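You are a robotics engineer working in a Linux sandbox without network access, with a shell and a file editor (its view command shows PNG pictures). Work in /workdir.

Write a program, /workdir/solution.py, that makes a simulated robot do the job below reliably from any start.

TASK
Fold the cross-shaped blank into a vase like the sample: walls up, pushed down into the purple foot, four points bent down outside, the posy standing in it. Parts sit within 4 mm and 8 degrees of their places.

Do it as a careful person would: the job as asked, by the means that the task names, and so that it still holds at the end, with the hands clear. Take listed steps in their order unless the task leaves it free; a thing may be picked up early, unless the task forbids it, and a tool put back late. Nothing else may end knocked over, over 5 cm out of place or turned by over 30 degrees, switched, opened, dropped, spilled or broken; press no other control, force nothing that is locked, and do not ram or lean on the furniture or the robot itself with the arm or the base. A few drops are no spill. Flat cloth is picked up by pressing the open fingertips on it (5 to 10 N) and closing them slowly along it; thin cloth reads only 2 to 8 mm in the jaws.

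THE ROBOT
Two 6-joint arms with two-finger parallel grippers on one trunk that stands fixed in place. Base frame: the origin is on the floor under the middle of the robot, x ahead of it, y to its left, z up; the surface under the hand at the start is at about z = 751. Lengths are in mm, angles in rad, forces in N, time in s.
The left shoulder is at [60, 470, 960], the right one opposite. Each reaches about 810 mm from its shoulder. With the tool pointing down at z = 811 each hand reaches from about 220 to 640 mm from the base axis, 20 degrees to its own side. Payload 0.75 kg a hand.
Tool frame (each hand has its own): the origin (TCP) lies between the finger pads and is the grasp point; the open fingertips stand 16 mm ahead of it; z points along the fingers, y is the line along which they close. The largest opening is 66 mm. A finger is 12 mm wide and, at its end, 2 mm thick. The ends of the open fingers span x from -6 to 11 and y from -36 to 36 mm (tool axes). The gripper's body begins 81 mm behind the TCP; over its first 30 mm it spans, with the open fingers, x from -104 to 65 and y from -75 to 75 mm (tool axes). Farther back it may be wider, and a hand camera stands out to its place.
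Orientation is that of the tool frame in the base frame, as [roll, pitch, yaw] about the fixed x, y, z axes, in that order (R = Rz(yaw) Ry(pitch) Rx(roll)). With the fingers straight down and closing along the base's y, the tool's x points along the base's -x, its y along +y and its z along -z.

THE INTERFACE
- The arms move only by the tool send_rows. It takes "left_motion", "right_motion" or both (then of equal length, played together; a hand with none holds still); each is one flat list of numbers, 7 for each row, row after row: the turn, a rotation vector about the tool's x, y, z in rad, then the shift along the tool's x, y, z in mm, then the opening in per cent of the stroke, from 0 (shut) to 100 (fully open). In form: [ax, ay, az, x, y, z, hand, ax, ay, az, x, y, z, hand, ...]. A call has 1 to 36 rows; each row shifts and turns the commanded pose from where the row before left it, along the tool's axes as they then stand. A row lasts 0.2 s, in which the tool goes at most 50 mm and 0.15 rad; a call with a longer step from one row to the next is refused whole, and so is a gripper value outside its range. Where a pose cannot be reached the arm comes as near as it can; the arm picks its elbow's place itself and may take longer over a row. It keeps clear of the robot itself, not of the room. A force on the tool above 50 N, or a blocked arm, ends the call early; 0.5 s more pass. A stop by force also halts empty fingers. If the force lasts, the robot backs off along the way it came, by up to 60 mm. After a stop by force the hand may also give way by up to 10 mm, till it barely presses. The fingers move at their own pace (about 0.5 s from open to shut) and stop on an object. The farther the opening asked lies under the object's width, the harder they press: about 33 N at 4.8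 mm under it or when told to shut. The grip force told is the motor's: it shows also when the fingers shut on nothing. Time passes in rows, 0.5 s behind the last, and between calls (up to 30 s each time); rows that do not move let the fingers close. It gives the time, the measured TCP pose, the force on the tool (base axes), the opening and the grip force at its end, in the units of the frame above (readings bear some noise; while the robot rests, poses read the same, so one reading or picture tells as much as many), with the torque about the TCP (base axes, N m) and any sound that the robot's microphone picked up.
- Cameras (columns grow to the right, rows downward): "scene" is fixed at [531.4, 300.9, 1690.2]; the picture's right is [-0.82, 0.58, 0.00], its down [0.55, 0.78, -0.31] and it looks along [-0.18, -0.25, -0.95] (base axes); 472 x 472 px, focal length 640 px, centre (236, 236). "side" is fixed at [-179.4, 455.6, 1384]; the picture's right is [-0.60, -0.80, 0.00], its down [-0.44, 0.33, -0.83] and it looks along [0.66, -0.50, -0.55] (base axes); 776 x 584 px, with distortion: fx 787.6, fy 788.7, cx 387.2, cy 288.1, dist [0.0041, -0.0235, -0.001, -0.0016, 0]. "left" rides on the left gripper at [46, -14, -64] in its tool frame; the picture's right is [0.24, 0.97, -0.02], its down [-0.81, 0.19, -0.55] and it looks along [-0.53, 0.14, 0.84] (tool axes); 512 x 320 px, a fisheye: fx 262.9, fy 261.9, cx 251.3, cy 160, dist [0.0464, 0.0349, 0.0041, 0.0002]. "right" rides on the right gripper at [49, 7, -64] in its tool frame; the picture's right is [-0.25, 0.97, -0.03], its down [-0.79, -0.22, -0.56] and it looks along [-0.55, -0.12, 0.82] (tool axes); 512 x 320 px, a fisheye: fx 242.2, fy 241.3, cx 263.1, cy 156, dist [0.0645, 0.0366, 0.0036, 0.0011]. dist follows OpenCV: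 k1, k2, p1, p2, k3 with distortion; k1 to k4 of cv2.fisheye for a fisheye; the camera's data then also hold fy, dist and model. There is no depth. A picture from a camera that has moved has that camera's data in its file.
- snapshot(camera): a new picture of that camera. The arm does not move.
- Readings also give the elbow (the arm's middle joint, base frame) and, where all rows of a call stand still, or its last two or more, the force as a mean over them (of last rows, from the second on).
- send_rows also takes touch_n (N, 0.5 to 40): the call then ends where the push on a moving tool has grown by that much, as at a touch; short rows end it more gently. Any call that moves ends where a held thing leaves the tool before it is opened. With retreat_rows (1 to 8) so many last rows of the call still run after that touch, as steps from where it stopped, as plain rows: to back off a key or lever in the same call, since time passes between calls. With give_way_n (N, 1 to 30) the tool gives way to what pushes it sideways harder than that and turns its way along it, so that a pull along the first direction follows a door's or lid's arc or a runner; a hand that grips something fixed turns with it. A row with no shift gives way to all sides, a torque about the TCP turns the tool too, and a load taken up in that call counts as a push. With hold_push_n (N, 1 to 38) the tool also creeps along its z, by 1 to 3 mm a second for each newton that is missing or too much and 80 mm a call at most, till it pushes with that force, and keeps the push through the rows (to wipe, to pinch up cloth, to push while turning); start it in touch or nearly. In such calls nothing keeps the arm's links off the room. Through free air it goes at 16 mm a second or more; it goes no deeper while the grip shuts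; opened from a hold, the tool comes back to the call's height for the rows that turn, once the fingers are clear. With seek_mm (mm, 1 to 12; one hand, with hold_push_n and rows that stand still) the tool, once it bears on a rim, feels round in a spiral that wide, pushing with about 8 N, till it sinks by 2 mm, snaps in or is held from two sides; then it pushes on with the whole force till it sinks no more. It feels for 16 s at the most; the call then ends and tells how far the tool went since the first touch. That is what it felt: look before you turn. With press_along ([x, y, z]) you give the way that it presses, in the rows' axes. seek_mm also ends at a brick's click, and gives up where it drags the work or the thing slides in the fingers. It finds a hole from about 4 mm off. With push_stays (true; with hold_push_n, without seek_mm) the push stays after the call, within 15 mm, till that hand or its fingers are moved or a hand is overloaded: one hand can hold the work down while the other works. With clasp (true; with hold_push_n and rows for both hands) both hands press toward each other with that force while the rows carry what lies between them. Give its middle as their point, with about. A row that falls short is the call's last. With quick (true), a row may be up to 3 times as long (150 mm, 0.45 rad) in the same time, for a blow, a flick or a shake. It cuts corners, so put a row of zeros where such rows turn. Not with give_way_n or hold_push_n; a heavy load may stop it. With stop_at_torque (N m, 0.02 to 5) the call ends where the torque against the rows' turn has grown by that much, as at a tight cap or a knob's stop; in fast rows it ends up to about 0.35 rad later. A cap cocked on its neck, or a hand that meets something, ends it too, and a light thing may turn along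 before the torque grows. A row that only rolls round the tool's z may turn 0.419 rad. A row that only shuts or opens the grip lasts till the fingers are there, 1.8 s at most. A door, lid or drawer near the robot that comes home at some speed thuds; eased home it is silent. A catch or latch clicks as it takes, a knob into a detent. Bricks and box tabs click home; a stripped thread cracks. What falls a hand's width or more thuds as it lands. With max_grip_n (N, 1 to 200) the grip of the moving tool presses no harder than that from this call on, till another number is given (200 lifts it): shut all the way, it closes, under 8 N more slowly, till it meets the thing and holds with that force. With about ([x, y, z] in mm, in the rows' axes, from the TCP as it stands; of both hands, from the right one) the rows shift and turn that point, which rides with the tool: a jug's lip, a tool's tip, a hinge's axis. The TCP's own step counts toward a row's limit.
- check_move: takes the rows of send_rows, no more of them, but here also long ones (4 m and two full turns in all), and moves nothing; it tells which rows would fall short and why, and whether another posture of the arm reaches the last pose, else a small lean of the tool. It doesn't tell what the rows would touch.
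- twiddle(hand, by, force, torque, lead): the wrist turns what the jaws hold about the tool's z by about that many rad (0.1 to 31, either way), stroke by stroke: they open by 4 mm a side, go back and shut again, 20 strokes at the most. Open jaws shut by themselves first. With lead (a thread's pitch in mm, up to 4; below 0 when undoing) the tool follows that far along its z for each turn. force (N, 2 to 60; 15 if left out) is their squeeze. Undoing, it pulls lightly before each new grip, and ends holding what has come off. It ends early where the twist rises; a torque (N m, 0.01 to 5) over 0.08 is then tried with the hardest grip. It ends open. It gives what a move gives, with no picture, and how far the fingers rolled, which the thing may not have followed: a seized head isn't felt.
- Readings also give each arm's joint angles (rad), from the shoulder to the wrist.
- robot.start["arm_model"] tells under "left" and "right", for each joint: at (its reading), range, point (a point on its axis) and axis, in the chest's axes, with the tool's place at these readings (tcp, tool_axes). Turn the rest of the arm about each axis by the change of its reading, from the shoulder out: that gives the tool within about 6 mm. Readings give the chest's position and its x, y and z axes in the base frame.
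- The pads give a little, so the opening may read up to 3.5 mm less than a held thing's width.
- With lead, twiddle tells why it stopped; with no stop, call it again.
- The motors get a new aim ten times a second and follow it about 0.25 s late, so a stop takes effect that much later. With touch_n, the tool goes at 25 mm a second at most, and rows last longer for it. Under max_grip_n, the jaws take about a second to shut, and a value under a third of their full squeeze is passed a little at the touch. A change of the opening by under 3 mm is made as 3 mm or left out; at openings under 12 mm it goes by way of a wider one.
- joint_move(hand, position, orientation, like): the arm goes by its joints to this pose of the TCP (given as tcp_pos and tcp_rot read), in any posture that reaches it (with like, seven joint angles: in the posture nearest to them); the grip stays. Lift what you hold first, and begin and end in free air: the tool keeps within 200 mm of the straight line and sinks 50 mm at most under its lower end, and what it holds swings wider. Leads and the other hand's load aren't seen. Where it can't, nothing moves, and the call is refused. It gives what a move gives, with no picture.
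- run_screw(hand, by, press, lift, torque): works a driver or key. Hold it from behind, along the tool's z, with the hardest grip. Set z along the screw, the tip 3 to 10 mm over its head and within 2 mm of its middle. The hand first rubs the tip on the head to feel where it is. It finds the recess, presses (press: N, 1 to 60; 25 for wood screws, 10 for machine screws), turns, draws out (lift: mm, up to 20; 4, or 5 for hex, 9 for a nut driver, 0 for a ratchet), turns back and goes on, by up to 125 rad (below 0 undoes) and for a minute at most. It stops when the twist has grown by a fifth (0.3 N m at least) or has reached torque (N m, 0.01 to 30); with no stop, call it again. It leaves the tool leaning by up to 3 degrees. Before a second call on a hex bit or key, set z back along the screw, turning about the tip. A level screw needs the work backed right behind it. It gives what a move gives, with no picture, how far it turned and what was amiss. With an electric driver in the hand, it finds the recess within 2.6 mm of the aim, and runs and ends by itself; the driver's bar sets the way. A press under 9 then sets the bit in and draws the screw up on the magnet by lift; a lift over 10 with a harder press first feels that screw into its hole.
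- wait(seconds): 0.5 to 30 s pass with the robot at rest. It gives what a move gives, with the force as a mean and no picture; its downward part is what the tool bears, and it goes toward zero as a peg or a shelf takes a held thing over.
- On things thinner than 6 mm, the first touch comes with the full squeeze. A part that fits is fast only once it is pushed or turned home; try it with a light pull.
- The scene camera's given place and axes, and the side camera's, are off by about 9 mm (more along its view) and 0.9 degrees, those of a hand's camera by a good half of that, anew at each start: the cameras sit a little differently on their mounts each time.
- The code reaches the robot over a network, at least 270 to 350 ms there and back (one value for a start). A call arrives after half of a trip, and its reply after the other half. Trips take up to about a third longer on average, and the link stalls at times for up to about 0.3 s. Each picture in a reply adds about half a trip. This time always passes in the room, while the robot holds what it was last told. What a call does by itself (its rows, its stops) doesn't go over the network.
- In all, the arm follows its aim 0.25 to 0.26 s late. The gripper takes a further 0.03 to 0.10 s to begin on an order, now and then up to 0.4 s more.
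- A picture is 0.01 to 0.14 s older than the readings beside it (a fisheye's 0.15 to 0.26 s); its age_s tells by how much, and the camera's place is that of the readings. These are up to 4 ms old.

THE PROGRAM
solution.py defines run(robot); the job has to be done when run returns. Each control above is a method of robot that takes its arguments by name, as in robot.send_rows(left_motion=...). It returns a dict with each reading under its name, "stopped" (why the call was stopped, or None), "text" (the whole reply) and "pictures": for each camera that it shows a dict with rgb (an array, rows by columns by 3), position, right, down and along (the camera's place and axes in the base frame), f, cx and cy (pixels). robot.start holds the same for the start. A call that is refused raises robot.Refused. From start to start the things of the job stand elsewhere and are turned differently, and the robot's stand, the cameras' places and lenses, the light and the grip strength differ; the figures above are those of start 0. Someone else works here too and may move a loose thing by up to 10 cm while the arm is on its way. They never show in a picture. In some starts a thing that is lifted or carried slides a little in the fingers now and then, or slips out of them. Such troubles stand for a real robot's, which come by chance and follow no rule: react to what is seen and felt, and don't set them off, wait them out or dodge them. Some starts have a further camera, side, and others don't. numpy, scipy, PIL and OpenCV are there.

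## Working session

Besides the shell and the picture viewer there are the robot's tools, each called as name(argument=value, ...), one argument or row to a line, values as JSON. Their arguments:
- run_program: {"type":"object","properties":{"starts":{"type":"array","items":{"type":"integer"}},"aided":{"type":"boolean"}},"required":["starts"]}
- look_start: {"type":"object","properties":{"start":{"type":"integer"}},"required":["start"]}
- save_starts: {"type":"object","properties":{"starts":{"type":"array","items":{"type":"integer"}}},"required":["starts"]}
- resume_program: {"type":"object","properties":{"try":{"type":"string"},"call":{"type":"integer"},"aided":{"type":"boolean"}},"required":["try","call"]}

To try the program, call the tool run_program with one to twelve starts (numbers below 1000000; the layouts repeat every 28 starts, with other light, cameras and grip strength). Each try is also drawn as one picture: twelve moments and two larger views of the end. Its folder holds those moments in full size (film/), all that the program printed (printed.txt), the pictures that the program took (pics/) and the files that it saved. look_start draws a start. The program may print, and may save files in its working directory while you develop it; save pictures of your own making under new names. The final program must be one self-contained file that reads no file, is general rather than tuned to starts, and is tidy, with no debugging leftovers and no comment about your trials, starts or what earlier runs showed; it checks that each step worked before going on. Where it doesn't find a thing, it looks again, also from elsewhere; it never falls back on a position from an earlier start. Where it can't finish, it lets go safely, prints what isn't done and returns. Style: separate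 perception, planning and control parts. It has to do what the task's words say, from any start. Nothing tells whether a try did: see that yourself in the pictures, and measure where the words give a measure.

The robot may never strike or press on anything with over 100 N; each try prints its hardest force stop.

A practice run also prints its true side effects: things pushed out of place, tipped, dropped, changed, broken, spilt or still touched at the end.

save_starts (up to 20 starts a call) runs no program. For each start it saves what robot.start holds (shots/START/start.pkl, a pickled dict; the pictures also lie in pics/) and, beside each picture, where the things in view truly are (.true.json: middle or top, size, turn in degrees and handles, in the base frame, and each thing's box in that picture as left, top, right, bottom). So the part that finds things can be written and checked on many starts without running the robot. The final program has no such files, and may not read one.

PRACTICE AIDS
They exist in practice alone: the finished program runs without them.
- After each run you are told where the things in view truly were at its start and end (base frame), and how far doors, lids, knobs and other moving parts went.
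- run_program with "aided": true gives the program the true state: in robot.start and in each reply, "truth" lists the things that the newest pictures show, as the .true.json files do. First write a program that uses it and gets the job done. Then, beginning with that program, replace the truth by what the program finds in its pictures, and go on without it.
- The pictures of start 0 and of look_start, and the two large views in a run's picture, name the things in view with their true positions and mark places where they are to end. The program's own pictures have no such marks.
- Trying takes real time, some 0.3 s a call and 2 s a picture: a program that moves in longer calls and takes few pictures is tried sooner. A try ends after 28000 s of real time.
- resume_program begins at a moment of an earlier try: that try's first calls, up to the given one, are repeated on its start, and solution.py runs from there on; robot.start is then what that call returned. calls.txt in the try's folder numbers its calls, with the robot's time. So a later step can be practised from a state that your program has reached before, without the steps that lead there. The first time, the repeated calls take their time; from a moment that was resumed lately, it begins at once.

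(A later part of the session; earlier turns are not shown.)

```bash
cd /workdir && cat src/40_control.py src/50_plan.py
```

```text
# ======================================================================================
# Control
# ======================================================================================

class Arm:
    """One arm. It takes true tool poses and makes up for reading errors and joint friction."""

    FRICTION = np.array([0.33, 0.58, 0.55, 0.15, 0.13, 0.3]) * DEG
    MAX_ROWS = 36

    def __init__(self, rig, side):
        self.rig, self.side = rig, side
        start = rig.robot.start
        self.command = read_pose(start, side)
        picture = start["pictures"].get(side) or rig.picture(side)
        self.camera = HandCamera(side, compose(invert(self.command), told_pose(picture)))
        self.opening = min(self.gap, FULL_GAP)
        # How far each joint's command must lead its reading to move it down (0) or up (1).
        self.lead = np.array([-self.FRICTION, self.FRICTION])
        self.give = np.zeros(6)

    @property
    def gap(self):
        return self.rig.reading[self.side + "_finger_gap"]

    def readings(self):
        coarse = np.delete(self.rig.reading[self.side + "_joint angles"], 2) * JOINT_SIGNS[self.side]
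        if abs(coarse[4]) < 0.1:
            return coarse
        return joint_angles(self.side, read_pose(self.rig.reading, self.side), coarse)

    def joints(self):
        return self.readings() + self.camera.joint_error.value

    def pose(self):
        return tool_pose(self.side, self.joints())

    def posture(self, pose, near=None):
        """The joint angles that bring the tool to a pose, or as near as it reaches."""
        return joint_angles(self.side, within_reach(self.side, pose), self.joints() if near is None else near)

    def strain(self):
        """Each joint's command less its reading."""
        readings = self.readings()
        return joint_angles(self.side, self.command, readings) - readings

    def send(self, commands, openings, **options):
        """Play motor poses as rows."""
        rows = []
        for command, opening in zip(commands, openings):
            shift, rot = compose(invert(self.command), command)
            pieces = int(max(length(shift) / 48, length(turn_vector(rot)) / 0.145)) + 1
            for left in range(pieces, 0, -1):
                step = blend(self.command, command, 1 / left)
                shift, rot = compose(invert(self.command), step)
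                rows.append([*turn_vector(rot), *shift, np.clip(100 * opening / FULL_GAP, 0, 100)])
                self.command = step
            self.command, self.opening = command, opening
        for first in range(0, len(rows), self.MAX_ROWS):
            motion = [float(x) for row in rows[first:first + self.MAX_ROWS] for x in row]
            reply = self.rig.call("send_rows", **{self.side + "_motion": motion}, **options)
            if reply["stopped"] or "out of reach" in reply["text"]:
                self.command = read_pose(reply, self.side)
                why = reply["stopped"] or "out of reach"
                raise (Slip if "left the tool" in why else Setback)(f"the {self.side} arm stopped ({why})")

    def drive(self, postures, openings=None, learn=False, push=0.0):
        """Go through true postures, one to a row, with each command leading by the friction."""
        before = self.readings()
        wanted = np.array(postures) - self.camera.joint_error.value
        lead, turning_point = np.clip(self.strain() - self.give, *self.lead), before.copy()
        self.give = joint_give(self.side, postures[-1], -push * UP)
        way, run = np.zeros(6, int), np.zeros(6)
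        commands = []
        for q in wanted:
            step = np.where(np.abs(q - turning_point) > 0.04 * DEG, q - turning_point, 0)
            moving = step != 0
            run = np.where(step * run < 0, step, run + step)
            way[moving], turning_point[moving] = step[moving] > 0, q[moving]
            lead[moving] = self.lead[way, np.arange(6)][moving]
            if not commands:
                commands.append(tool_pose(self.side, before + lead + self.give))
            commands.append(tool_pose(self.side, turning_point + lead + self.give))
        openings = [self.opening] * len(wanted) if openings is None else list(openings)
        self.send(commands, [self.opening] + openings)
        if learn:
            short = np.clip(turning_point - self.readings(), -0.5 * DEG, 0.5 * DEG) * (run != 0)
            self.lead += 0.4 * short
            self.lead[way, np.arange(6)] += 0.45 * short
            band = np.clip((self.lead[1] - self.lead[0]) / 2, 0.4 * self.FRICTION, 1.8 * self.FRICTION)
            self.lead = self.lead.mean(0) + np.array([-band, band])

    def follow(self, steps, speed=60.0, learn=False):
        """Move straight through (pose, opening) steps, at `speed` mm a second, easing into the last."""
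        poses, openings = zip(*in_between([(self.pose(), self.opening), *steps], 0.2 * speed))
        postures = [self.joints()]
        for pose in poses[1:]:
            postures.append(self.posture(pose, postures[-1]))
            if joint_room(postures[-1]) < -0.16 or pose_distance(tool_pose(self.side, postures[-1]), pose) > 10:
                raise Setback(f"the way of the {self.side} arm leads out of its reach")
        self.drive(eased(postures), eased(openings), learn)

    def settle(self, pose, tolerance=0.8):
        """Correct the tool in free air until it is at the pose; as the joints stick and slip, ask ever less."""
        pose, lead = within_reach(self.side, pose), self.lead.copy()
        for slack in tolerance + 0.2 * np.arange(8):
            if pose_distance(self.pose(), pose, 60) < slack:
                return
            self.drive([self.posture(blend(self.pose(), pose, 0.6))], learn=True)
        if pose_distance(self.pose(), pose, 60) > 8:
            self.lead = lead
            raise Setback(f"the {self.side} hand is held up")

    def move(self, pose, speed=60.0, tolerance=0.8):
        self.follow([(pose, self.opening)], speed, learn=True)
        self.settle(pose, tolerance)

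    def sink(self, pose, limit):
        """Go down toward a pose in short steps, pushing harder (up to `limit` N) where it is held up."""
        push = 0.0
        for _ in range(60):
            height = self.pose()[0][2]
            if height < pose[0][2] + 0.5 or push > limit:
                break
            lower = shifted(pose, max(height - 2 - pose[0][2], 0) * UP)
            self.drive([self.posture(lower)], push=push)
            gone = height - self.pose()[0][2]
            push = push + 2.5 if gone < 1 else max(push - 1.5 * (gone > 3.5), 0)

    def back_off(self, distance):
        """Draw the tool back along its fingers, as well as the reach allows."""
        start, path = self.pose(), [self.joints()]
        for way in np.arange(10, distance + 1, 10):
            path.append(self.posture(backed(start, way), path[-1]))
        self.drive(eased(path))

    def swing(self, *postures):
        """Move by the joints through free air."""
        path = [self.joints()]
        for goal in postures:
            for q in [*wrist_crossing(path[-1], goal), goal]:
                shift = length(tool_pose(self.side, q)[0] - tool_pose(self.side, path[-1])[0])
                rows = int(max(shift / 35, np.abs(q - path[-1]).max() / 0.13)) + 1
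                path += list(np.linspace(path[-1], q, rows + 1)[1:])
        self.drive(eased(path))

    def grip(self, opening, force=None, rows=3):
        options = {} if force is None else {"max_grip_n": force}
        self.send([self.command] * rows, [opening] * rows, **options)

    def look(self):
        view = View(self.camera, self.rig.picture(self.side), self.readings(), self.gap)
        FINGERS.mask(view)
        return view


def wrist_crossing(a, b):
    """Waypoints that keep the rolling joints still while the wrist passes through straight."""
    if a[4] * b[4] >= 0:
        return []
    straight, band = a[4] / (a[4] - b[4]), 0.2 / abs(a[4] - b[4])
    ends = [a + np.clip(straight + side * band, 0, 1) * (b - a) for side in (-1, 1)]
    for q in ends:
        q[3::2] = (a + straight * (b - a))[3::2]
    return ends


def eased(path):
    """A path without its first point, and with its last step spread over three rows."""
    last = path[-1] - path[-2]
    return list(path[1:-1]) + [path[-1] - share * last for share in (0.4, 0.1, 0.0)]


class Rig:
    """The robot with its arms and cameras."""

    def __init__(self, robot):
        self.robot, self.reading = robot, robot.start
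        self.arms = {side: Arm(self, side) for side in SIDES}
        self.cameras = [FixedCamera(name) for name in ("scene", "side")
                        if name == "scene" or name in robot.start["pictures"]]

    def call(self, control, **arguments):
        try:
            self.reading = getattr(self.robot, control)(**arguments)
        except self.robot.Refused as refusal:
            raise Setback(f"{control} was refused: {refusal}") from refusal
        return self.reading

    def picture(self, name):
        return self.robot.snapshot(camera=name)["pictures"][name]

    def overviews(self):
        """New views from the cameras in the room, with the arms marked in them."""
        views = [View(camera, self.picture(camera.name)) for camera in self.cameras]
        for view, arm in itertools.product(views, self.arms.values()):
            view.hide(place(arm.pose(), hand_points(arm.gap)), 13)
            view.hide(link_points(arm.side, arm.joints()), 27)
        return views


# ======================================================================================
# Planning: free space
# ======================================================================================

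Obstacle = namedtuple("Obstacle", "distance margin", defaults=[25])


def block(pose, low, high):
    """Distance function of a box that spans from `low` to `high` in a pose's axes."""
    middle, half = np.add(low, high) / 2, np.subtract(high, low) / 2

    def distance(points):
        beyond = np.abs(unplace(pose, points) - middle) - half
        return length(np.maximum(beyond, 0)) + np.minimum(beyond.max(-1), 0)
    return distance


def column(pose, radius, low, high):
    """Distance function of a cylinder round a pose's z axis."""
    def distance(points):
        local = unplace(pose, points)
        beyond = np.stack([length(local[..., :2]) - radius,
                           np.abs(local[..., 2] - (low + high) / 2) - (high - low) / 2], -1)
        return length(np.maximum(beyond, 0)) + np.minimum(beyond.max(-1), 0)
    return distance


TRUNK = Obstacle(block(ORIGIN, [-500, -900, 0], [160, 900, 870]))
ALL_THINGS = Obstacle(block(ORIGIN, [0, -900, 0], [900, 900, TABLE_HEIGHT + 225]))


def bulk(thing):
    """Distance functions of a thing's parts."""
    pose = thing.pose()
    if isinstance(thing, Card):
        return [block(compose(pose, frame), [*panel.min(0)[:2], -1], [*panel.max(0)[:2], 1])
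                for frame, panel in zip(thing.frames(), thing.corners)]
    if isinstance(thing, Posy):
        return [column(pose, Posy.RADIUS, 0, 95), column(pose, 8, 0, Posy.HEIGHT),
                *(column((thing.world(flower), pose[1]), 19, -17, 15) for flower in Posy.FLOWERS)]
    if isinstance(thing, Sample):
        return [column(pose, 60, 0, 155), column(pose, 10, 0, Sample.HEIGHT)]
    return [column(pose, 43, 0, Foot.HEIGHT)]


def clutter(scene):
    """Distance function of the space beyond the board, where other things stand."""
    return block(scene.board.pose(), [Board.HALF[0] + 70, -900, -100], [900, 900, 110])


def obstacles(scene, *but):
    """Distance functions of all that a hand must keep clear of."""
    def nearest(parts):
        return lambda points: np.min([part(points) for part in parts], axis=0)

    board, others = scene.board.pose(), clutter(scene)
    found = [TRUNK, Obstacle(block(board, [-900, -900, -100], [900, 900, -Board.THICKNESS]), 6),
             Obstacle(block(board, [*-Board.HALF, -100], [*Board.HALF, 0]), 6),
             Obstacle(column((scene.stand, board[1]), 1.3 * Board.STAND_HALF, -100, -2), 6),
             # The cluttered space is to be shunned, but is not forbidden.
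             Obstacle(lambda points: np.maximum(20 + others(points) / 5, 8))]
    for thing in (*scene.loose, scene.sample):
        if not thing.position.any():
            found.append(Obstacle(block(board, [-150, -340, 0], [150, 340, Sample.HEIGHT])))
        elif thing not in but:
            found.append(Obstacle(nearest(bulk(thing))))
    return found


def clearances(hindrances, points):
    return np.array([obstacle.distance(points).min() for obstacle in hindrances])


def hand_axes(spin, lean=0.0, toward=0.0):
    """Fingers down with the camera's side at bearing `spin`, leaning to point `toward` a bearing."""
    return turn(lean * heading(toward - QUARTER)) @ tool_axes(-UP, heading(spin - QUARTER))


def rest_posture(side):
    return joint_angles(side, (SHOULDER[side] + [230, 0, 110], hand_axes(np.pi)))


class Space:
    """The free space of one arm among obstacles."""

    def __init__(self, side, hindrances, gap=FULL_GAP):
        self.side, self.hindrances, self.gap = side, hindrances, gap

    def clearances(self, postures, gaps=None):
        """The least distance from each obstacle over some postures."""
        points = [link_points(self.side, q) for q in postures]
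        points += [place(tool_pose(self.side, q), hand_points(gap))
                   for q, gap in zip(postures, gaps or itertools.repeat(self.gap))]
        return clearances(self.hindrances, np.concatenate(points))

    def postures(self, poses, first):
        """Joint angles along poses, or None where one is out of reach or the wrist would flip."""
        path = [first]
        for pose in poses:
            path.append(joint_angles(self.side, pose, path[-1]))
            if joint_room(path[-1]) < 0 or path[-1][4] * np.sign(first[4]) < 0.2:
                return None
        return path[1:]

    def raised(self, q):
        """Postures ever higher above a posture, drawn back toward the shoulder where need be."""
        position, rot = tool_pose(self.side, q)
        path = []
        for rise in (50, 110, 180, 260):
            for back in (0, 25, 50, 90, 140):
                higher = joint_angles(self.side, (position + rise * UP - back * heading(q[0]), rot), q)
                higher[3:] = np.clip(higher, JOINT_MIN, JOINT_MAX)[3:]
                if joint_room(higher) >= 0:
                    path.append(higher)
                    break
        return path

    def route(self, start, goal):
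        """The lowest way between two postures that keeps clear of the obstacles."""
        def leg(a, b):
            key = a.tobytes(), b.tobytes()
            if key not in known:
                known[key] = self.clearances(np.linspace(a, b, int(np.abs(b - a).max() / 0.05) + 2)).min()
            return known[key]

        known = {}
        ups, downs = self.raised(start), self.raised(goal)
        at_start, at_goal = (min(0.8 * self.clearances([q]).min() - 2, 25) for q in (start, goal))
        ways = []
        for i, j in sorted(itertools.product(range(len(ups) + 1), range(len(downs) + 1)), key=sum):
            way = [start] + ups[:i] + downs[:j][::-1] + [goal]
            spare = min(leg(a, b) - min(at_start if n < max(i, 1) else 25, at_goal if n > i - (j == 0) else 25)
                        for n, (a, b) in enumerate(zip(way, way[1:])))
            if spare >= 0:
                return way[1:]
            ways.append((spare, way[1:]))
        spare, way = max(ways, key=lambda entry: entry[0])
        if spare < -12:
            raise Setback(f"the {self.side} arm finds no free way")
        return way


Plan = namedtuple("Plan", "side posture motion cost")


def best_plan(motions, hindrances):
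    """Of some motions, the one that an arm does with the most room to spare, or None."""
    best, least = None, np.inf
    margins = np.array([obstacle.margin for obstacle in hindrances])
    for motion, side in itertools.product(sorted(motions, key=lambda motion: motion.cost), SIDES):
        space, steps = Space(side, hindrances), motion.steps()
        for first in both_postures(side, steps[0][0]):
            if motion.cost >= least or not space.postures([pose for pose, _ in steps], first):
                continue
            poses, gaps = zip(*in_between(steps, 35))
            path = space.postures(poses, first)
            if not path:
                continue
            cost = (motion.cost + ramp(min(map(joint_room, path)), 0.3, 0) ** 2
                    + ramp(min(abs(q[4]) for q in path), 0.55, 0.2) ** 2)
            if cost < least:
                spare = space.clearances(path, gaps)
                cost += 3 * (ramp(spare, margins, 0) ** 2).sum()
                if cost < least and spare.min() > 2:
                    best, least = Plan(side, path[0], motion, cost), cost
    return best


def viewpoints(arm, hindrances, target, distances):
    """Free postures from which the hand's camera sees a point just above the fingertips."""
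    eye, rot = arm.camera.mount()
    sight, space, found = rot @ unit([0, -0.12, 1]), Space(arm.side, hindrances), []
    leans = [(0, 0)] + [(lean * DEG, toward * DEG) for lean in (25, 50) for toward in range(0, 360, 45)]
    for distance, spin, lean in itertools.product(distances, np.arange(0, 360, 30) * DEG, leans):
        axes = hand_axes(spin, *lean)
        q = joint_angles(arm.side, (target - axes @ (eye + distance * sight), axes))
        if joint_room(q) > 0 and q[4] > 0.4 and (axes @ sight)[2] < -0.5 and space.clearances([q]).min() > 25:
            found.append(q)
    return found


def best_viewpoint(arm, scene, thing, earlier):
    """A posture near the present one that shows a thing freely, and from another side than earlier views."""
    target = thing.world(thing.MIDDLE)
    screens = [part for other in (scene.posy, scene.sample) for part in bulk(other)
               if length((other.position - target)[:2]) > 40]

    def eye(q):
        return compose(tool_pose(arm.side, q), arm.camera.mount())[0]

    def sameness(q):
        return max((unit(eye(q) - target) @ unit(view.pose()[0] - target) for view in earlier), default=0)

    def cost(q):
        line = np.linspace(target, eye(q), 10)
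        return (np.abs(q - arm.joints()).max() + 4 * abs(unit(eye(q) - target)[2] - 0.75)
                + 3 * max((ramp(screen(line).min(), 45, 0) for screen in screens), default=0)
                + 4 * ramp(sameness(q), 0.55, 1))

    for distance in thing.VIEW_DISTANCE * np.array([1, 1.35]):
        if fresh := [q for q in viewpoints(arm, obstacles(scene), target, (distance,)) if sameness(q) < 0.95]:
            return min(fresh, key=cost)
    return None


def most_varied(postures, count):
    """A few postures far from each other, in the order of a short tour from a middling one."""
    if not postures:
        return []
    weights = np.array([2, 2, 2, 1, 1.3, 0.6])
    postures = np.array(postures)
    chosen = [postures[length((postures - np.median(postures, axis=0)) * weights).argmin()]]
    while len(chosen) < min(count, len(postures)):
        chosen.append(postures[np.min([length((postures - q) * weights) for q in chosen], 0).argmax()])
    tour = [chosen.pop(0)]
    while chosen:
        tour.append(chosen.pop(int(np.argmin([np.abs(q - tour[-1]).max() for q in chosen]))))
    return tour
```

```bash
cd /workdir && cat src/55_motions.py
```

```text
# ======================================================================================
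# Planning: the motions of the job
#
# A motion holds lists of (tool pose, opening) steps, and a cost that ranks it among its like.
# ======================================================================================

WALL_RAISED, WALL_CREASED, POINT_BENT = 25 * DEG, 45 * DEG, 95 * DEG

Grasp = namedtuple("Grasp", "pose opening approach force gaps cost")
Grasp.__doc__ = "A tool pose in a thing's axes; how to come to it; the gaps that show it is held."


def fingertips_at(point, axes):
    return point - axes @ FINGERTIP, axes


def wall_hold(roll, skew, up=46.5, aside=0.0):
    """The tool's pose in the axes of a wall that it pinches."""
    return fingertips_at(np.array([up, aside, 0]), rot_z(skew) @ tool_axes([-1, 0, 0], roll * UP))


def wall_grasps(card, owner):
    """Grasps of the blank's walls (the raised ones, if any), in the axes of the thing that they carry."""
    base, flat = compose(invert(owner.pose()), card.pose()), card.walls.max() < WALL_RAISED
    walls = [compose(base, frame) for frame, raised, bent in zip(card.frames(), card.walls, card.points)
             if flat or raised > WALL_RAISED and bent < 40 * DEG]
    return [Grasp(compose(wall, wall_hold(roll, skew, 46.5 + 12 * abs(skew))),
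                  30 if flat else 44, 75, 200, (-1, 2), 2 * abs(skew))
            for wall in walls for roll in (1, -1) for skew in np.array([0, 20, -20, 45, -45]) * DEG]


def rim_grasps():
    """Grasps of the empty foot's walls; leaning fingers reach farther along, clear of the corner behind."""
    grasps = []
    for wall, roll, lean in itertools.product(range(4), (1, -1), np.array([0, 20, -20, 40, -40]) * DEG):
        hold = fingertips_at([31.5, 16 * lean, 23], rot_y(-7 * DEG) @ rot_x(lean) @ tool_axes(-UP, [roll, 0, 0]))
        grasps.append(Grasp(compose((np.zeros(3), rot_z(wall * QUARTER)), hold), 26, 45, 15, (1, 13), abs(lean)))
    return grasps


def leaf_grasps(leans, across=0.0):
    """Grasps of the posy's leaf above the flowers: by its faces, or (a quarter turn across) by its edges."""
    return [Grasp(backed(fingertips_at(149 * UP, rot_z(across) @ rot_y(lean) @ tool_axes(-UP, [0, roll, 0])), -8),
                  24 + 8 * across, 55, 15 + 10 * abs(lean), (0.8, 17), abs(lean) + 0.3 * across)
            for roll in (1, -1) for lean in np.array(leans) * DEG]


def stem_grasps(posy):
    """Grasps from above of a posy that lies: by its three stems, which spares the soft stump."""
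    _, axes = posy.pose()
    along, grasps = bearing(axes[:, 2]), []
    flat_side = np.arctan2(axes[2, 1], axes[:, 1] @ heading(along + QUARTER))
    for half, lean, tilt in grid((0, 180), range(-30, 61, 15), range(-45, 46, 15)) * DEG:
        tool = turn(tilt * heading(along)) @ hand_axes(along + half, lean, along)
        hold = compose(invert(posy.pose()), backed(fingertips_at(posy.world((52 + 22 * max(lean, 0)) * UP), tool), -7))
        cost = abs(lean) + 0.5 * abs(tilt) + 2 * abs(wrap(tilt - flat_side, 60 * DEG))
        grasps.append(Grasp(hold, 34, 50, 20, (0.8, 28), cost))
    return grasps


class Carry:
    """Take a thing by a grasp, move it through a list of poses and let go of it."""

    def __init__(self, grasp, path, cost=0.0):
        self.grasp, self.path, self.cost = grasp, path, grasp.cost + cost

    def steps(self):
        poses = [compose(pose, self.grasp.pose) for pose in self.path]
        poses = [backed(poses[0], self.grasp.approach), *poses, backed(poses[-1], self.grasp.approach)]
        return [(pose, self.grasp.opening) for pose in poses]


def carry_path(scene, thing, goal):
    """Poses of a thing from where it is, straight up, across as low as is free, and down to a goal."""
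    start, hindrances = thing.pose(), obstacles(scene, *scene.load(thing)) + [Obstacle(clutter(scene))]
    hull = unplace(start, np.concatenate([part.world(part.hull()) for part in scene.load(thing)]))
    wanted = np.clip(clearances(hindrances, np.concatenate([place(start, hull), place(goal, hull)])), 8, 28)
    for height in max(start[0][2], goal[0][2]) + np.arange(12, 240, 8):
        ends = [(shifted(pose, (height - pose[0][2]) * UP), 0) for pose in (start, goal)]
        across = [pose for pose, _ in in_between(ends, 20)]
        points = np.concatenate([place(pose, hull) for pose in across])
        if (clearances(hindrances, points) >= wanted).all():
            break
    return [start, *across, goal]


def plan_carry(scene, thing, grasps, goals):
    """The best way to bring a thing to one of some (pose, cost) goals."""
    paths = [(carry_path(scene, thing, pose), cost) for pose, cost in goals]
    motions = [Carry(grasp, *path) for grasp in grasps for path in paths]
    return best_plan(motions, obstacles(scene, *scene.load(thing)))


def upright_goals(position, yaw, twists):
    return [((position, rot_z(yaw + twist)), 0.4 * abs(twist)) for twist in np.array(twists) * DEG]


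def plan_foot_move(scene, position):
    """The best way to move the foot; a corner toward the nearer shoulder eases the work on it."""
    corner_first = bearing(nearer_shoulder(position) - position) + 45 * DEG
    twist = np.clip(wrap(corner_first - scene.foot.yaw, QUARTER), -15 * DEG, 15 * DEG)
    grasps = wall_grasps(scene.card, scene.foot) if scene.in_foot(scene.card) else rim_grasps()
    return plan_carry(scene, scene.foot, grasps, upright_goals(position, scene.foot.yaw + twist, [0]))


def plan_standing(scene, position):
    """The best way to take the posy by its leaf and stand it at a position."""
    posy, steep = scene.posy, (-75, -60, -45, 45, 60, 75)
    grasps = leaf_grasps(steep) + leaf_grasps(steep, QUARTER) if posy.lies else leaf_grasps(range(-60, 61, 15))
    return plan_carry(scene, posy, grasps, upright_goals(position, posy.yaw, range(-120, 121, 30)))


def plan_planting(scene):
    """The best way to stand the posy in the vase; if it can be, square to the walls as in the sample."""
    posy, foot = scene.posy, scene.foot
    seat = np.array([*(scene.card.position + foot.position)[:2] / 2, foot.position[2] + Foot.SEAT - 1])
    goals = upright_goals(seat, scene.square_to_foot(posy), [0, 90, -90])
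    return plan_carry(scene, posy, leaf_grasps(range(-45, 46, 15)), goals) or plan_standing(scene, seat)


def free_beds(scene):
    """Free poses for the lying posy with its stump on the board, the nearest first."""
    posy, beds = scene.posy, []
    others = [Obstacle(part) for thing in (scene.foot, scene.card, scene.sample) for part in bulk(thing)]
    others += [Obstacle(clutter(scene)), Obstacle(lambda points: apart(points, scene.stand) - 35)]
    for spot in scene.board.world(grid([-60, -20, 20, 60], range(-250, 251, 50), [Posy.RADIUS + 1])):
        for twist in np.arange(-160, 161, 20) * DEG:
            bed = spot, rot_z(twist) @ posy.pose()[1]
            points = place(bed, posy.hull())
            if clearances(others, points).min() > 20 and unplace(scene.board.pose(), points)[:, 0].min() > -110:
                beds.append(bed)
    return sorted(beds, key=lambda bed: pose_distance(bed, posy.pose(), 100))


def plan_righting(scene):
    """The best way to stand the lying posy up; if it lies awkwardly, to lay it down better first."""
    posy, start, beds = scene.posy, scene.posy.pose(), free_beds(scene)
    options = [(plan.cost, plan) for bed in beds[:12:4] if (plan := plan_standing(scene, scene.floor(bed[0])))]
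    for bed in [] if options else beds[:60]:
        if laying := plan_carry(scene, posy, stem_grasps(posy), [(bed, 0)]):
            posy.put(bed)
            if standing := plan_standing(scene, scene.floor(bed[0])):
                options.append((laying.cost + standing.cost, laying))
            posy.put(start)
    return min(options, key=lambda option: option[0], default=(0, None))[1]


class Fold:
    """Pinch a wall, crease it beyond upright on the stand, and turn the blank.

    It is turned by `midway` when the wall is at its `top` angle, and by `twist` in the end.
    """

    def __init__(self, scene, wall, roll, skew, top, midway, twist):
        self.start, self.angle, self.stand = scene.card.pose(), scene.card.walls[wall], scene.stand
        self.wall, self.roll, self.skew, self.top = wall, roll, skew, top
        self.hold = wall_hold(roll, skew)
        self.yaws = scene.card.yaw + np.array([0, midway, twist])
        self.result = self.stand, rot_z(self.yaws[2])
        self.cost = 1.5 * abs(skew) + 0.1 * abs(twist) + 0.8 * abs(midway)

    def reach(self):
        """Steps to where the shutting fingers take the wall; a flat one is reached under."""
        def under(radius, height, pitch):
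            """The lower fingertip at a radius and a height from the blank's middle."""
            slope = rot_z(out + self.skew) @ rot_y(-pitch * DEG)
            tip = self.start[0] + radius * heading(out) + height * UP + FULL_GAP / 2 * slope[:, 2]
            return fingertips_at(tip, slope @ wall_hold(self.roll, 0)[1]), FULL_GAP

        out = self.yaws[0] + self.wall * QUARTER
        if self.angle < 18 * DEG:
            return [under(150, 20, 30), under(145, -15, 30), under(115, -21, 28), under(82, -22, 27), under(78, -6, 15)]
        pinch = compose(compose(self.start, Card.wall_frame(self.wall, max(self.angle, 24 * DEG))), self.hold)
        return [(backed(pinch, 80), 40), (pinch, 40)]

    def refit(self, tool, card):
        """Take the hold on the wall as it is measured; gives how much of the wall is in the fingers."""
        seen = compose(invert(compose(card.pose(), card.frames()[self.wall])), tool)
        up, aside, _ = place(seen, FINGERTIP)
        self.hold = wall_hold(self.roll, bearing(-seen[1][:, 2]), up, aside)
        return Card.WALL - up

    def holding(self, angle, inset, rise, yaw):
        """The step that holds the wall at an angle, with its hinge inside the stand's edge and above it."""
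        base = self.stand + rise * UP - inset * heading(yaw + self.wall * QUARTER), rot_z(yaw)
        return compose(compose(base, Card.wall_frame(self.wall, angle * DEG)), self.hold), 0

    def crease(self):
        first = max(self.angle / DEG, 20)
        return [self.holding(first + share * (self.top - first), 10 * ramp(share, 0, 0.3),
                             2 + 12 * ramp(share, 0.7, 0), np.interp(share, (0.3, 1), self.yaws[:2]))
                for share in np.linspace(0, 1, 8)]

    def ease(self):
        return [self.holding(self.top + (72 - self.top) * ramp(share, 0, 0.7), 10 * ramp(share, 1, 0.5),
                             2 + 5 * ramp(share, 0, 0.5), np.interp(share, (0.2, 1), self.yaws[1:]))
                for share in np.linspace(0.1, 1, 10)]

    def leave(self):
        pose, _ = self.ease()[-1]
        return [(pose, 56), (backed(pose, 80), 56)]

    def steps(self):
        return self.reach() + self.crease() + self.ease() + self.leave()


def handy_bearing(scene):
    """The way that a flat wall should face to be taken: about toward the board's free end."""
    along = scene.board.yaw + QUARTER
    free_end = along + np.pi * (heading(along) @ (scene.stand - scene.board.position) < 0)
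    shoulder = nearer_shoulder(scene.stand + 200 * heading(free_end))
    in_reach = bearing(shoulder - scene.stand) - np.sign(shoulder[1]) * 48 * DEG
    return free_end + 0.5 * wrap(in_reach - free_end)


def plan_fold(scene, walls):
    """The best way to crease one of some walls that leaves another one handy."""
    facing = wrap(scene.card.yaw + np.arange(4) * QUARTER - handy_bearing(scene))
    motions = []
    for wall, twist in itertools.product(walls, np.arange(-135, 136, 15) * DEG):
        amiss = min((abs(wrap(facing[other] + twist)) for other in walls if other != wall), default=0)
        top = 108 if scene.card.walls[wall] < 30 * DEG else 118
        if abs(facing[wall]) < 100 * DEG and amiss < 50 * DEG:
            for roll, skew, midway in itertools.product((1, -1), (0, 15, -15, 30, -30), (0, 40, -40)):
                motions.append(Fold(scene, wall, roll, skew * DEG, top, midway * DEG, twist))
                motions[-1].cost += 8 * amiss ** 2
    return best_plan(motions, obstacles(scene, scene.card))


def plan_return_to_stand(scene, walls):
    """The best way to put the blank on its stand anew with one of some walls handy; a flat one comes aslant."""
    card, goals = scene.card, []
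    slant = 12 * DEG * (card.walls.max() < WALL_RAISED)
    for wall, twist in itertools.product(walls, np.array([0, 15, -15, 30, -30]) * DEG):
        goal = (scene.stand + (1 + Card.HALF * slant) * UP,
                rot_z(handy_bearing(scene) + twist) @ rot_y(-slant) @ rot_z(-wall * QUARTER))
        if pose_distance(goal, card.pose(), 40) > 8:
            goals.append((goal, abs(twist) + pose_distance(goal, card.pose(), 100) / 400))
    return plan_carry(scene, card, wall_grasps(card, card), goals)


def plan_setting(scene):
    """The best way to set the creased blank into the mouth of the foot."""
    goals = upright_goals(scene.foot.position + 31 * UP, scene.square_to_foot(scene.card), [0, 90, -90])
    return plan_carry(scene, scene.card, wall_grasps(scene.card, scene.card), goals)


class Press:
    """Push the blank's base down to its seat in the foot with shut fingers."""

    def __init__(self, scene, spin):
        def at(height):
            return fingertips_at(scene.foot.position + height * UP, hand_axes(spin))

        base = scene.height_in_foot(scene.card)
        self.above, self.near, self.bottom = at(base + 120), at(base + 6), at(Foot.SEAT + 3)
        self.eased, self.halfway = at(Foot.SEAT + 13), at(Foot.SEAT + 60)
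        self.cost = 0.0

    def steps(self):
        return [(self.above, 0), (self.bottom, 0)]


def plan_press(scene):
    motions = [Press(scene, scene.foot.yaw + k * QUARTER) for k in range(4)]
    return best_plan(motions, obstacles(scene, scene.card, scene.foot))


class Bend:
    """Spread a point outward while the other finger braces the far wall, then pinch it to its wall."""

    def __init__(self, card, wall, roll, slant, lean):
        crease = place(compose(card.pose(), card.frames()[4 + wall]), np.zeros(3))
        out = card.yaw + wall * QUARTER

        def at(beyond, above, gap, tilt=0):
            """The outer fingertip so far beyond and above the crease."""
            axes = hand_axes(out + roll * QUARTER, tilt * DEG, out) @ rot_y(lean)
            tip = crease + beyond * heading(out) + above * UP + 23 * lean * heading(out + roll * QUARTER)
            return fingertips_at(tip - roll * gap / 2 * axes[:, 1], axes), gap

        # While the far point stands, it braces too, and the hand can work higher up for a longer lever.
        lever = slant / 2 + 2 * (card.points[(wall + 2) % 4] < 45 * DEG)
        self.enter = [at(-22, 50, 14), at(-22, lever, 14, slant)]
        self.spread = [at(-9, lever, 40, slant), at(-4, lever + 1, 50, slant), at(13, slant / 2 + 3, 66, slant)]
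        self.wrap = [at(14, -3, 66, 4), at(14, -4, 22), at(13, -12, 19), at(9, -20, 14), at(5, -20, 14)]
        self.leave = [at(13, -20, 30), at(24, -20, 50), at(39, -18, 66), at(39, 50, 66)]
        self.wall, self.cost = wall, 0.3 * (16 - slant) + 4 * abs(lean)

    def steps(self):
        return self.enter + self.spread + self.wrap + self.leave


def plan_bend(scene, walls):
    motions = [Bend(scene.card, *way) for way in itertools.product(walls, (1, -1), (16, 10), (0, 15 * DEG, -15 * DEG))]
    return best_plan(motions, obstacles(scene, scene.card, scene.foot))


def in_sweep(scene, thing):
    """Whether a thing is in the way of the flat blank as it is turned on its stand."""
    return scene.card.walls.min() < WALL_CREASED and apart(thing.world(thing.hull()), scene.stand).min() < 138


def layout_gains(scene):
    """Places for the foot and the posy (their present ones first), and the room to work that each pair gains."""
    def short(spots, other, wanted):
        return np.maximum(wanted - apart(spots, other), 0)

    def beyond_reach(a, a_most, b, b_most):
        """How far two places are from being both within the reach of one arm."""
        return np.min([np.maximum(apart(a, point) - a_most, 0) + np.maximum(apart(b, point) - b_most, 0)
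                       for point in SHOULDER.values()], axis=0)

    def choices(thing):
        spots = scene.board.world(grid(np.arange(-64, 65, 8), np.arange(-252, 253, 8), [0]))
        spots = np.vstack([thing.position, spots])
        way = length(spots - thing.position)
        relay = np.minimum(beyond_reach(spots, 660, spots[0], 670), 12)
        return spots, (0.05 * way + 12 * (way > 0) + relay) / (5 if seated else 1)

    card, foot, posy = scene.card, scene.foot, scene.posy
    seated = scene.deep_in_foot(card)
    on_stand = 131 if card.walls.min() < WALL_CREASED else 40 if scene.in_foot(card) else 70
    feet, foot_cost = choices(foot)
    foot_cost += (2 * np.maximum(36 - scene.board.margin(feet), 0) + 2 * short(feet, scene.stand, on_stand + 54)
                  + 0.7 * short(feet, scene.sample.position, 175) + 2 * short(feet, scene.sample.position, 155))
    foot_cost[1:] += 1e6 * (scene.in_foot(card) and not seated)
    posies, posy_cost = choices(posy)
    posy_cost += 2 * short(posies, scene.stand, on_stand + 62) + short(posies, scene.sample.position, 125)
    posy_cost[1:] += 1e6 * posy.lies
    feet = feet[:, None]
    in_the_way = np.minimum(short(feet, posy.position, 110), short(posies, foot.position, 110))
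    cost = (foot_cost[:, None] + posy_cost + 2 * beyond_reach(feet, 530, posies, 650) + in_the_way
            + 0.7 * short(feet, posies, 165))
    # With the blank seated, room is only sought where the present layout has failed.
    cost += 40 * seated * ((apart(feet, foot.position) < 30) & (apart(posies, posy.position) < 30))
    return feet[:, 0], posies, cost[0, 0] - cost


def plan_relay(scene, thing, planner, places, goal):
    """The first of two moves that pass a thing from one arm to the other on its way to a goal, or None."""
    start = thing.pose()
    others = [scene.stand] + [other.position for other in (scene.foot, scene.posy, scene.sample) if other is not thing]
    stops = [spot for spot in places[1:] if apart(others, spot).min() > 125 and apart(spot, thing.position) > 30]
    for stop in sorted(stops, key=lambda spot: apart(list(SHOULDER.values()), spot).max())[:15:5]:
        if first := planner(scene, stop):
            scene.move(thing, first.motion.path[-1])
            second = planner(scene, goal)
            scene.move(thing, start)
            if second:
                return first
    return None


def plan_room(scene):
    """The first move toward the best layout for which all moves can be made: its plan and its thing."""
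    feet, posies, gains = layout_gains(scene)
    before = [thing.pose() for thing in scene.loose]
    while gains.max() > 0:
        i, j = np.unravel_index(gains.argmax(), gains.shape)
        moves = [(scene.foot, plan_foot_move, feet, i, gains), (scene.posy, plan_standing, posies, j, gains.T)]
        if apart(feet[i], posies[0]) < apart(posies[j], feet[0]):
            moves.reverse()
        plans = []
        for thing, planner, places, chosen, own_gains in moves:
            if chosen:
                goal = places[chosen]
                plans.append((planner(scene, goal) or plan_relay(scene, thing, planner, places, goal), thing))
                scene.move(thing, (goal, thing.pose()[1]))
                if not plans[-1][0]:
                    own_gains[1:][apart(places[1:], goal) < 45] = 0
        for thing, pose in zip(scene.loose, before):
            thing.put(pose)
        if all(plan for plan, _ in plans):
            return plans[0]
    raise Setback("no room could be made")
```

```bash
cd /workdir && cat src/60_skills.py src/70_job.py
```

```text
# ======================================================================================
# Skills: looking, reaching and carrying
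# ======================================================================================

class Worker:
    """Joins perception, planning and control."""

    def __init__(self, robot):
        self.rig = Rig(robot)
        self.scene, self.calibrated = None, False
        self.last_alarm = ORIGIN
        self.chance = np.random.default_rng(0)

    def hindrances(self):
        return obstacles(self.scene) if self.scene else [TRUNK, ALL_THINGS]

    def swing_to(self, arm, posture):
        if np.abs(posture - arm.joints()).max() > 0.03:
            arm.swing(*Space(arm.side, self.hindrances(), arm.opening).route(arm.joints(), posture))

    def park(self, but=None):
        for arm in self.rig.arms.values():
            if arm is not but:
                self.swing_to(arm, rest_posture(arm.side))

    def travel(self, arm, posture, opening):
        """Bring one arm to a posture in free air, with the other out of the way."""
        self.park(but=arm)
        arm.opening = min(arm.opening, opening)
        self.swing_to(arm, posture)
        if abs(opening - arm.gap) > 3:
            arm.grip(opening)

    def view_from(self, arm, posture):
        self.travel(arm, posture, FULL_GAP)
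        return arm.look()

    def tour(self, arm, target, distances, count):
        """Views of about a point from several very different postures, other ones each time."""
        target = target + self.chance.uniform(-15, 15, 3)
        for posture in most_varied(viewpoints(arm, self.hindrances(), target, distances), count):
            yield self.view_from(arm, posture)

    def half_of_board(self, arm):
        """The middle of the board's half on an arm's side."""
        return min(self.scene.board.world([[0, 100, 30], [0, -100, 30]]),
                   key=lambda point: length(point - SHOULDER[arm.side]))

    def first_views(self):
        """Views in which to seek the board: from the room, and then from high up by the hands."""
        yield from self.rig.overviews()
        for arm in self.rig.arms.values():
            yield from self.tour(arm, np.array([400, SHOULDER[arm.side][1] / 4, TABLE_HEIGHT]), (480,), 3)

    def survey(self):
        """Find all things, and calibrate the cameras and arms on them."""
        self.scene = None
        self.park()
        self.scene = next((scene for scene in map(Scene.begun_from, self.first_views()) if scene), None)
        if not self.scene:
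            raise Setback("the board with the blank was not found")
        scene, calibration = self.scene, Calibration(self.scene)
        calibration.add(self.rig.overviews())
        for arm in self.rig.arms.values():
            calibration.add(self.tour(arm, self.half_of_board(arm), (350, 420), 3))
        for thing in (scene.sample, scene.foot, scene.posy):
            if not scene.locate(thing, calibration.views):
                raise Setback(f"the {thing.NAME} was not found")
        calibration.refine([scene.foot, scene.posy])
        for arm in reversed(self.rig.arms.values()):
            calibration.add(self.tour(arm, self.half_of_board(arm), (200, 270), 4))
            if calibration.count(arm.camera) < 4:
                raise Setback(f"the {arm.side} arm could not be calibrated")
        calibration.refine([])
        self.calibrated = True

    def note_changes(self, views, *but):
        """Follow up any loose thing that views no longer show in its place."""
        for thing in self.scene.loose:
            if thing not in but and not self.scene.unmoved(thing, views):
                self.scene.doubt(thing)
                self.scene.locate(thing, views)

    def close_views(self, thing, count):
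        """Views of a thing by the arm that is at work, or else by the other."""
        views = []
        for arm in sorted(self.rig.arms.values(), key=lambda arm: length(arm.pose()[0] - thing.position)):
            while len(views) < count:
                posture = best_viewpoint(arm, self.scene, thing, views)
                if posture is None:
                    break
                views.append(self.view_from(arm, posture))
        return views

    def seek(self, thing):
        """Look for a thing all over the table."""
        self.park()
        views = self.rig.overviews()
        for arm in self.rig.arms.values():
            views += self.tour(arm, self.half_of_board(arm), (350, 420), 3)
        self.note_changes(views, thing)
        if not self.scene.locate(thing, views):
            raise Setback(f"the {thing.NAME} was not found")

    def inspect(self, thing):
        """Measure a thing, and what forms one piece with it, from close by."""
        scene, things, expected = self.scene, self.scene.together(thing), thing.position
        views = self.close_views(things[-1], 2) + self.rig.overviews()
        lost = [part for part in things if not scene.locate(part, views)]
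        self.note_changes(views, *things)
        if lost:
            self.seek(lost[0])
        if length(thing.position - expected) < (10 if lost else 50):
            for part in things:
                scene.doubtful.pop(part, None)

    def refresh(self):
        """Make sure of where all things are."""
        for _ in range(8):
            if not self.scene.doubtful:
                return
            self.inspect(next(iter(self.scene.doubtful)))
        raise Setback("the things could not be measured")

    def approach(self, plan, thing):
        """Go to the start of a motion on a thing, and make sure that the thing is still there."""
        if not plan:
            raise Setback(f"neither arm has a free way to the {thing.NAME}")
        arm, (pose, opening) = self.rig.arms[plan.side], plan.motion.steps()[0]
        self.travel(arm, plan.posture, opening)
        arm.settle(pose, 2)
        views = [arm.look(), *self.rig.overviews()]
        self.note_changes(views, *self.scene.together(thing))
        if not self.scene.unmoved(thing, views) and pose_distance(thing.pose(), self.last_alarm, 30) > 3:
            self.last_alarm = thing.pose()
            self.note_changes(views)
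        if self.scene.doubtful:
            raise Setback("something was moved")
        self.scene.doubt(thing)
        return arm, plan.motion

    def carry(self, plan, thing, into=None):
        """Bring a thing along its planned path, whose end may lie in another thing; failing that, put it back."""
        def let_go(at):
            self.scene.move(thing, at)
            arm.grip(grasp.opening, 200)
            arm.follow([(backed(arm.pose(), grasp.approach), grasp.opening)], 50)

        arm, carry = self.approach(plan, thing)
        grasp, way = carry.grasp, [(pose, 0) for pose, _ in carry.steps()[1:-2]]
        arm.move(way[0][0], 40)
        arm.grip(0, grasp.force, rows=7)
        if not grasp.gaps[0] <= arm.gap <= grasp.gaps[1]:
            raise Setback(f"the fingers missed the {thing.NAME}")
        try:
            arm.follow(way[1:], 70)
            self.set_down(arm, thing, carry, into)
        except Slip:
            raise
        except Setback:
            reached = np.argmin([pose_distance(arm.pose(), pose) for pose, _ in way])
            arm.follow(way[reached::-1], 50)
            let_go(carry.path[0])
            raise
        let_go(carry.path[-1])

    def see_held(self, arm, thing, hold):
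        """Measure a thing that should be in the hand with the tool at `hold`; tells whether it is there."""
        scene, views = self.scene, [arm.look(), *self.rig.overviews()]
        scene.move(thing, compose(arm.pose(), invert(hold)))
        held = scene.locate(thing, views, anywhere=False) or scene.unmoved(thing, views)
        self.note_changes(views, *scene.load(thing))
        return held

    def set_down(self, arm, thing, carry, into):
        """Lower a held thing onto its goal, allowing for how it now sits in the hand."""
        scene, (over, goal) = self.scene, carry.path[-2:]
        if not self.see_held(arm, thing, carry.grasp.pose):
            raise Setback(f"the {thing.NAME} is not seen in the hand")
        crowding = [other for other in scene.doubtful if other is not thing and apart(other.position, goal[0]) < 90]
        if into in scene.doubtful or crowding:
            raise Setback("something was moved")
        down, height = compose(goal, compose(invert(thing.pose()), arm.pose())), over[0][2] - goal[0][2]
        for above in (height, 8) if height > 30 else (height,):
            arm.move(shifted(down, above * UP), 30)
        arm.follow([(down, 0)], 30)

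    def withdraw(self):
        """Let go, draw the hands back from whatever they touch, and park the arms."""
        for arm in self.rig.arms.values():
            if self.calibrated and arm.pose()[0][2] < self.scene.board.position[2] + 270:
                arm.grip(max(arm.opening, min(arm.gap + 14, FULL_GAP)), 200)
                arm.back_off(80)
        if self.calibrated:
            self.note_changes(self.rig.overviews())
        self.park()


# ======================================================================================
# The job: each stage has a check on what was measured, and an action toward it
# ======================================================================================

def flat_walls(scene):
    return list(np.flatnonzero(scene.card.walls < WALL_CREASED))


def upright_points(scene):
    return list(np.flatnonzero(scene.card.points < POINT_BENT))


def posy_may_stay(scene):
    """A posy that lies may wait until it is in the way or is wanted."""
    return not scene.posy.lies or upright_points(scene) and not in_sweep(scene, scene.posy)


def has_room(scene):
    if flat_walls(scene) and not (in_sweep(scene, scene.foot) or in_sweep(scene, scene.posy)):
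        return True
    if not scene.deep_in_foot(scene.card):
        return layout_gains(scene)[2].max() <= 0
    if upright_points(scene):
        return all(plan_bend(scene, [wall]) for wall in upright_points(scene))
    return scene.in_foot(scene.posy) or scene.posy.lies or bool(plan_planting(scene))


def is_set(scene):
    card = scene.card
    square = card.lean < 15 * DEG and abs(card.yaw - scene.square_to_foot(card)) < 10 * DEG
    centred = scene.in_foot(card) and apart(card.position, scene.foot.position) < 7
    return scene.deep_in_foot(card) or square and centred


def is_seated(scene):
    card = scene.card
    slack = 5 if card.points.max() > POINT_BENT else 3
    return is_set(scene) and scene.height_in_foot(card) < Foot.SEAT + slack and card.lean < 5 * DEG


def is_planted(scene):
    posy = scene.posy
    return (scene.in_foot(posy) and scene.height_in_foot(posy) < Foot.SEAT + 4
            and apart(posy.world(150 * UP), scene.foot.position) < 12)


def right_posy(worker):
    worker.carry(plan_righting(worker.scene), worker.scene.posy)


def make_room(worker):
    """Move the foot to where it stands firm and within reach, or the posy clear of the work."""
    worker.carry(*plan_room(worker.scene))


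def raise_wall(worker):
    """Crease one wall so far that it stays up when it is let go."""
    scene, card = worker.scene, worker.scene.card
    plan = apart(card.position, scene.stand) < 35 and card.lean < 5 * DEG and plan_fold(scene, flat_walls(scene))
    if not plan:
        return worker.carry(plan_return_to_stand(scene, flat_walls(scene)), card)
    arm, fold = worker.approach(plan, card)
    arm.follow(fold.reach()[1:], 50, learn=True)
    arm.grip(0, 200)
    held = worker.see_held(arm, card, compose(card.frames()[fold.wall], fold.hold))
    scene.doubt(card, [fold.wall])
    if not held or fold.refit(arm.pose(), card) < 10:
        arm.follow(fold.crease()[:1], 30)
        card.put((scene.stand, rot_z(card.yaw)))
        arm.grip(fold.reach()[-1][1])
        raise Setback("the wall is not well in the fingers")
    arm.follow(fold.crease(), 80)
    card.bend(fold.wall, 60 * DEG)
    worker.rig.call("wait", seconds=8)
    arm.follow(fold.ease(), 100, learn=True)
    card.put(fold.result)
    arm.grip(fold.leave()[0][1])
    arm.follow(fold.leave()[1:])


def set_in_foot(worker):
    """Set the creased blank into the foot; if it lies awkwardly, on the stand first."""
    scene = worker.scene
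    if plan := plan_setting(scene):
        worker.carry(plan, scene.card, into=scene.foot)
    else:
        worker.carry(plan_return_to_stand(scene, range(4)), scene.card)


def push_down(worker):
    """Press the base into the foot, whose rim brings the walls upright."""
    scene, card = worker.scene, worker.scene.card
    arm, press = worker.approach(plan_press(scene), card)
    scene.doubt(card, range(8))
    arm.move(press.near, tolerance=1.5)
    arm.sink(press.bottom, 28)
    if arm.pose()[0][2] < press.bottom[0][2] + 12:
        card.put((scene.foot.position + Foot.SEAT * UP, rot_z(card.yaw)))
        card.bend(range(4), 88 * DEG)
    shake_off(arm, press)
    arm.follow([(press.above, 0)])


def shake_off(arm, press):
    """The points may cling to the hand: work the fingers close above the board until the foot stays behind."""
    for _ in range(4):
        arm.follow([(press.eased, 0)], 30)
        before = arm.look().maps["purple"]
        for opening in (14, 0):
            arm.grip(opening)
        arm.follow([(press.halfway, 0)], 40)
        after = arm.look().maps["purple"]
        if np.minimum(before, after).sum() <= 0.5 * np.maximum(before, after).sum():
            return
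    arm.follow([(press.eased, 0)], 30)
    raise Setback("the vase clings to the hand")


def bend_point(worker):
    """Bend one point down outside and hold it flat until its crease has set."""
    scene, card = worker.scene, worker.scene.card
    arm, bend = worker.approach(plan_bend(scene, upright_points(scene)), card)
    scene.doubt(card, [4 + bend.wall, 4 + (bend.wall + 2) % 4])
    arm.move(bend.enter[-1][0], tolerance=1.0)
    arm.follow(bend.spread, 5)
    if arm.gap < FULL_GAP - 6:
        arm.follow((bend.enter + bend.spread[:-1])[::-1], 15)
        raise Setback("the point did not yield")
    arm.follow(bend.wrap, 15)
    arm.grip(0, 200)
    if arm.gap < 0.7:
        raise Setback("the fingers missed the point")
    worker.rig.call("wait", seconds=18)
    card.bend(4 + bend.wall, 107 * DEG)
    arm.grip(bend.leave[0][1])
    arm.follow(bend.leave[1:], 25)


def plant_posy(worker):
    scene = worker.scene
    worker.carry(plan_planting(scene), scene.posy, into=scene.foot)


Stage = namedtuple("Stage", "result done action tries")
PREPARATIONS = (Stage("posy upright", posy_may_stay, right_posy, 6), Stage("room to work", has_room, make_room, 9))
STAGES = (Stage("walls up", lambda scene: not flat_walls(scene), raise_wall, 14),
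          Stage("blank set in the foot", is_set, set_in_foot, 6),
          Stage("blank pushed down", is_seated, push_down, 7),
          Stage("four points bent down", lambda scene: not upright_points(scene), bend_point, 10),
          Stage("posy standing in the vase", is_planted, plant_posy, 5))


def next_stage(scene, tried):
    """The first stage that is not done and still has tries; none that needs a blank in the foot without it."""
    for stage in PREPARATIONS + STAGES:
        if not stage.done(scene):
            if tried.count(stage) < stage.tries:
                return stage
            if stage in STAGES and not is_set(scene):
                break
    return None


def work(worker):
    """Measure, act toward the next stage, and recover from setbacks, until nothing is left to try."""
    tried, setbacks_in_a_row = [], 0
    while setbacks_in_a_row < 5:
        try:
            if not worker.calibrated:
                worker.survey()
            worker.refresh()
            while stage := next_stage(worker.scene, tried):
                tried.append(stage)
                setbacks_in_a_row = 0
                stage.action(worker)
                worker.refresh()
            return
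        except Setback as setback:
            print(f"Setback: {setback}.")
            setbacks_in_a_row += 1
            with contextlib.suppress(Setback):
                worker.withdraw()


def run(robot):
    worker = Worker(robot)
    work(worker)
    with contextlib.suppress(Setback):
        worker.park()
    missing = [stage.result for stage in STAGES if not (worker.calibrated and stage.done(worker.scene))]
    print("Not done: " + "; ".join(missing) + "." if missing else "The vase is finished.")
```

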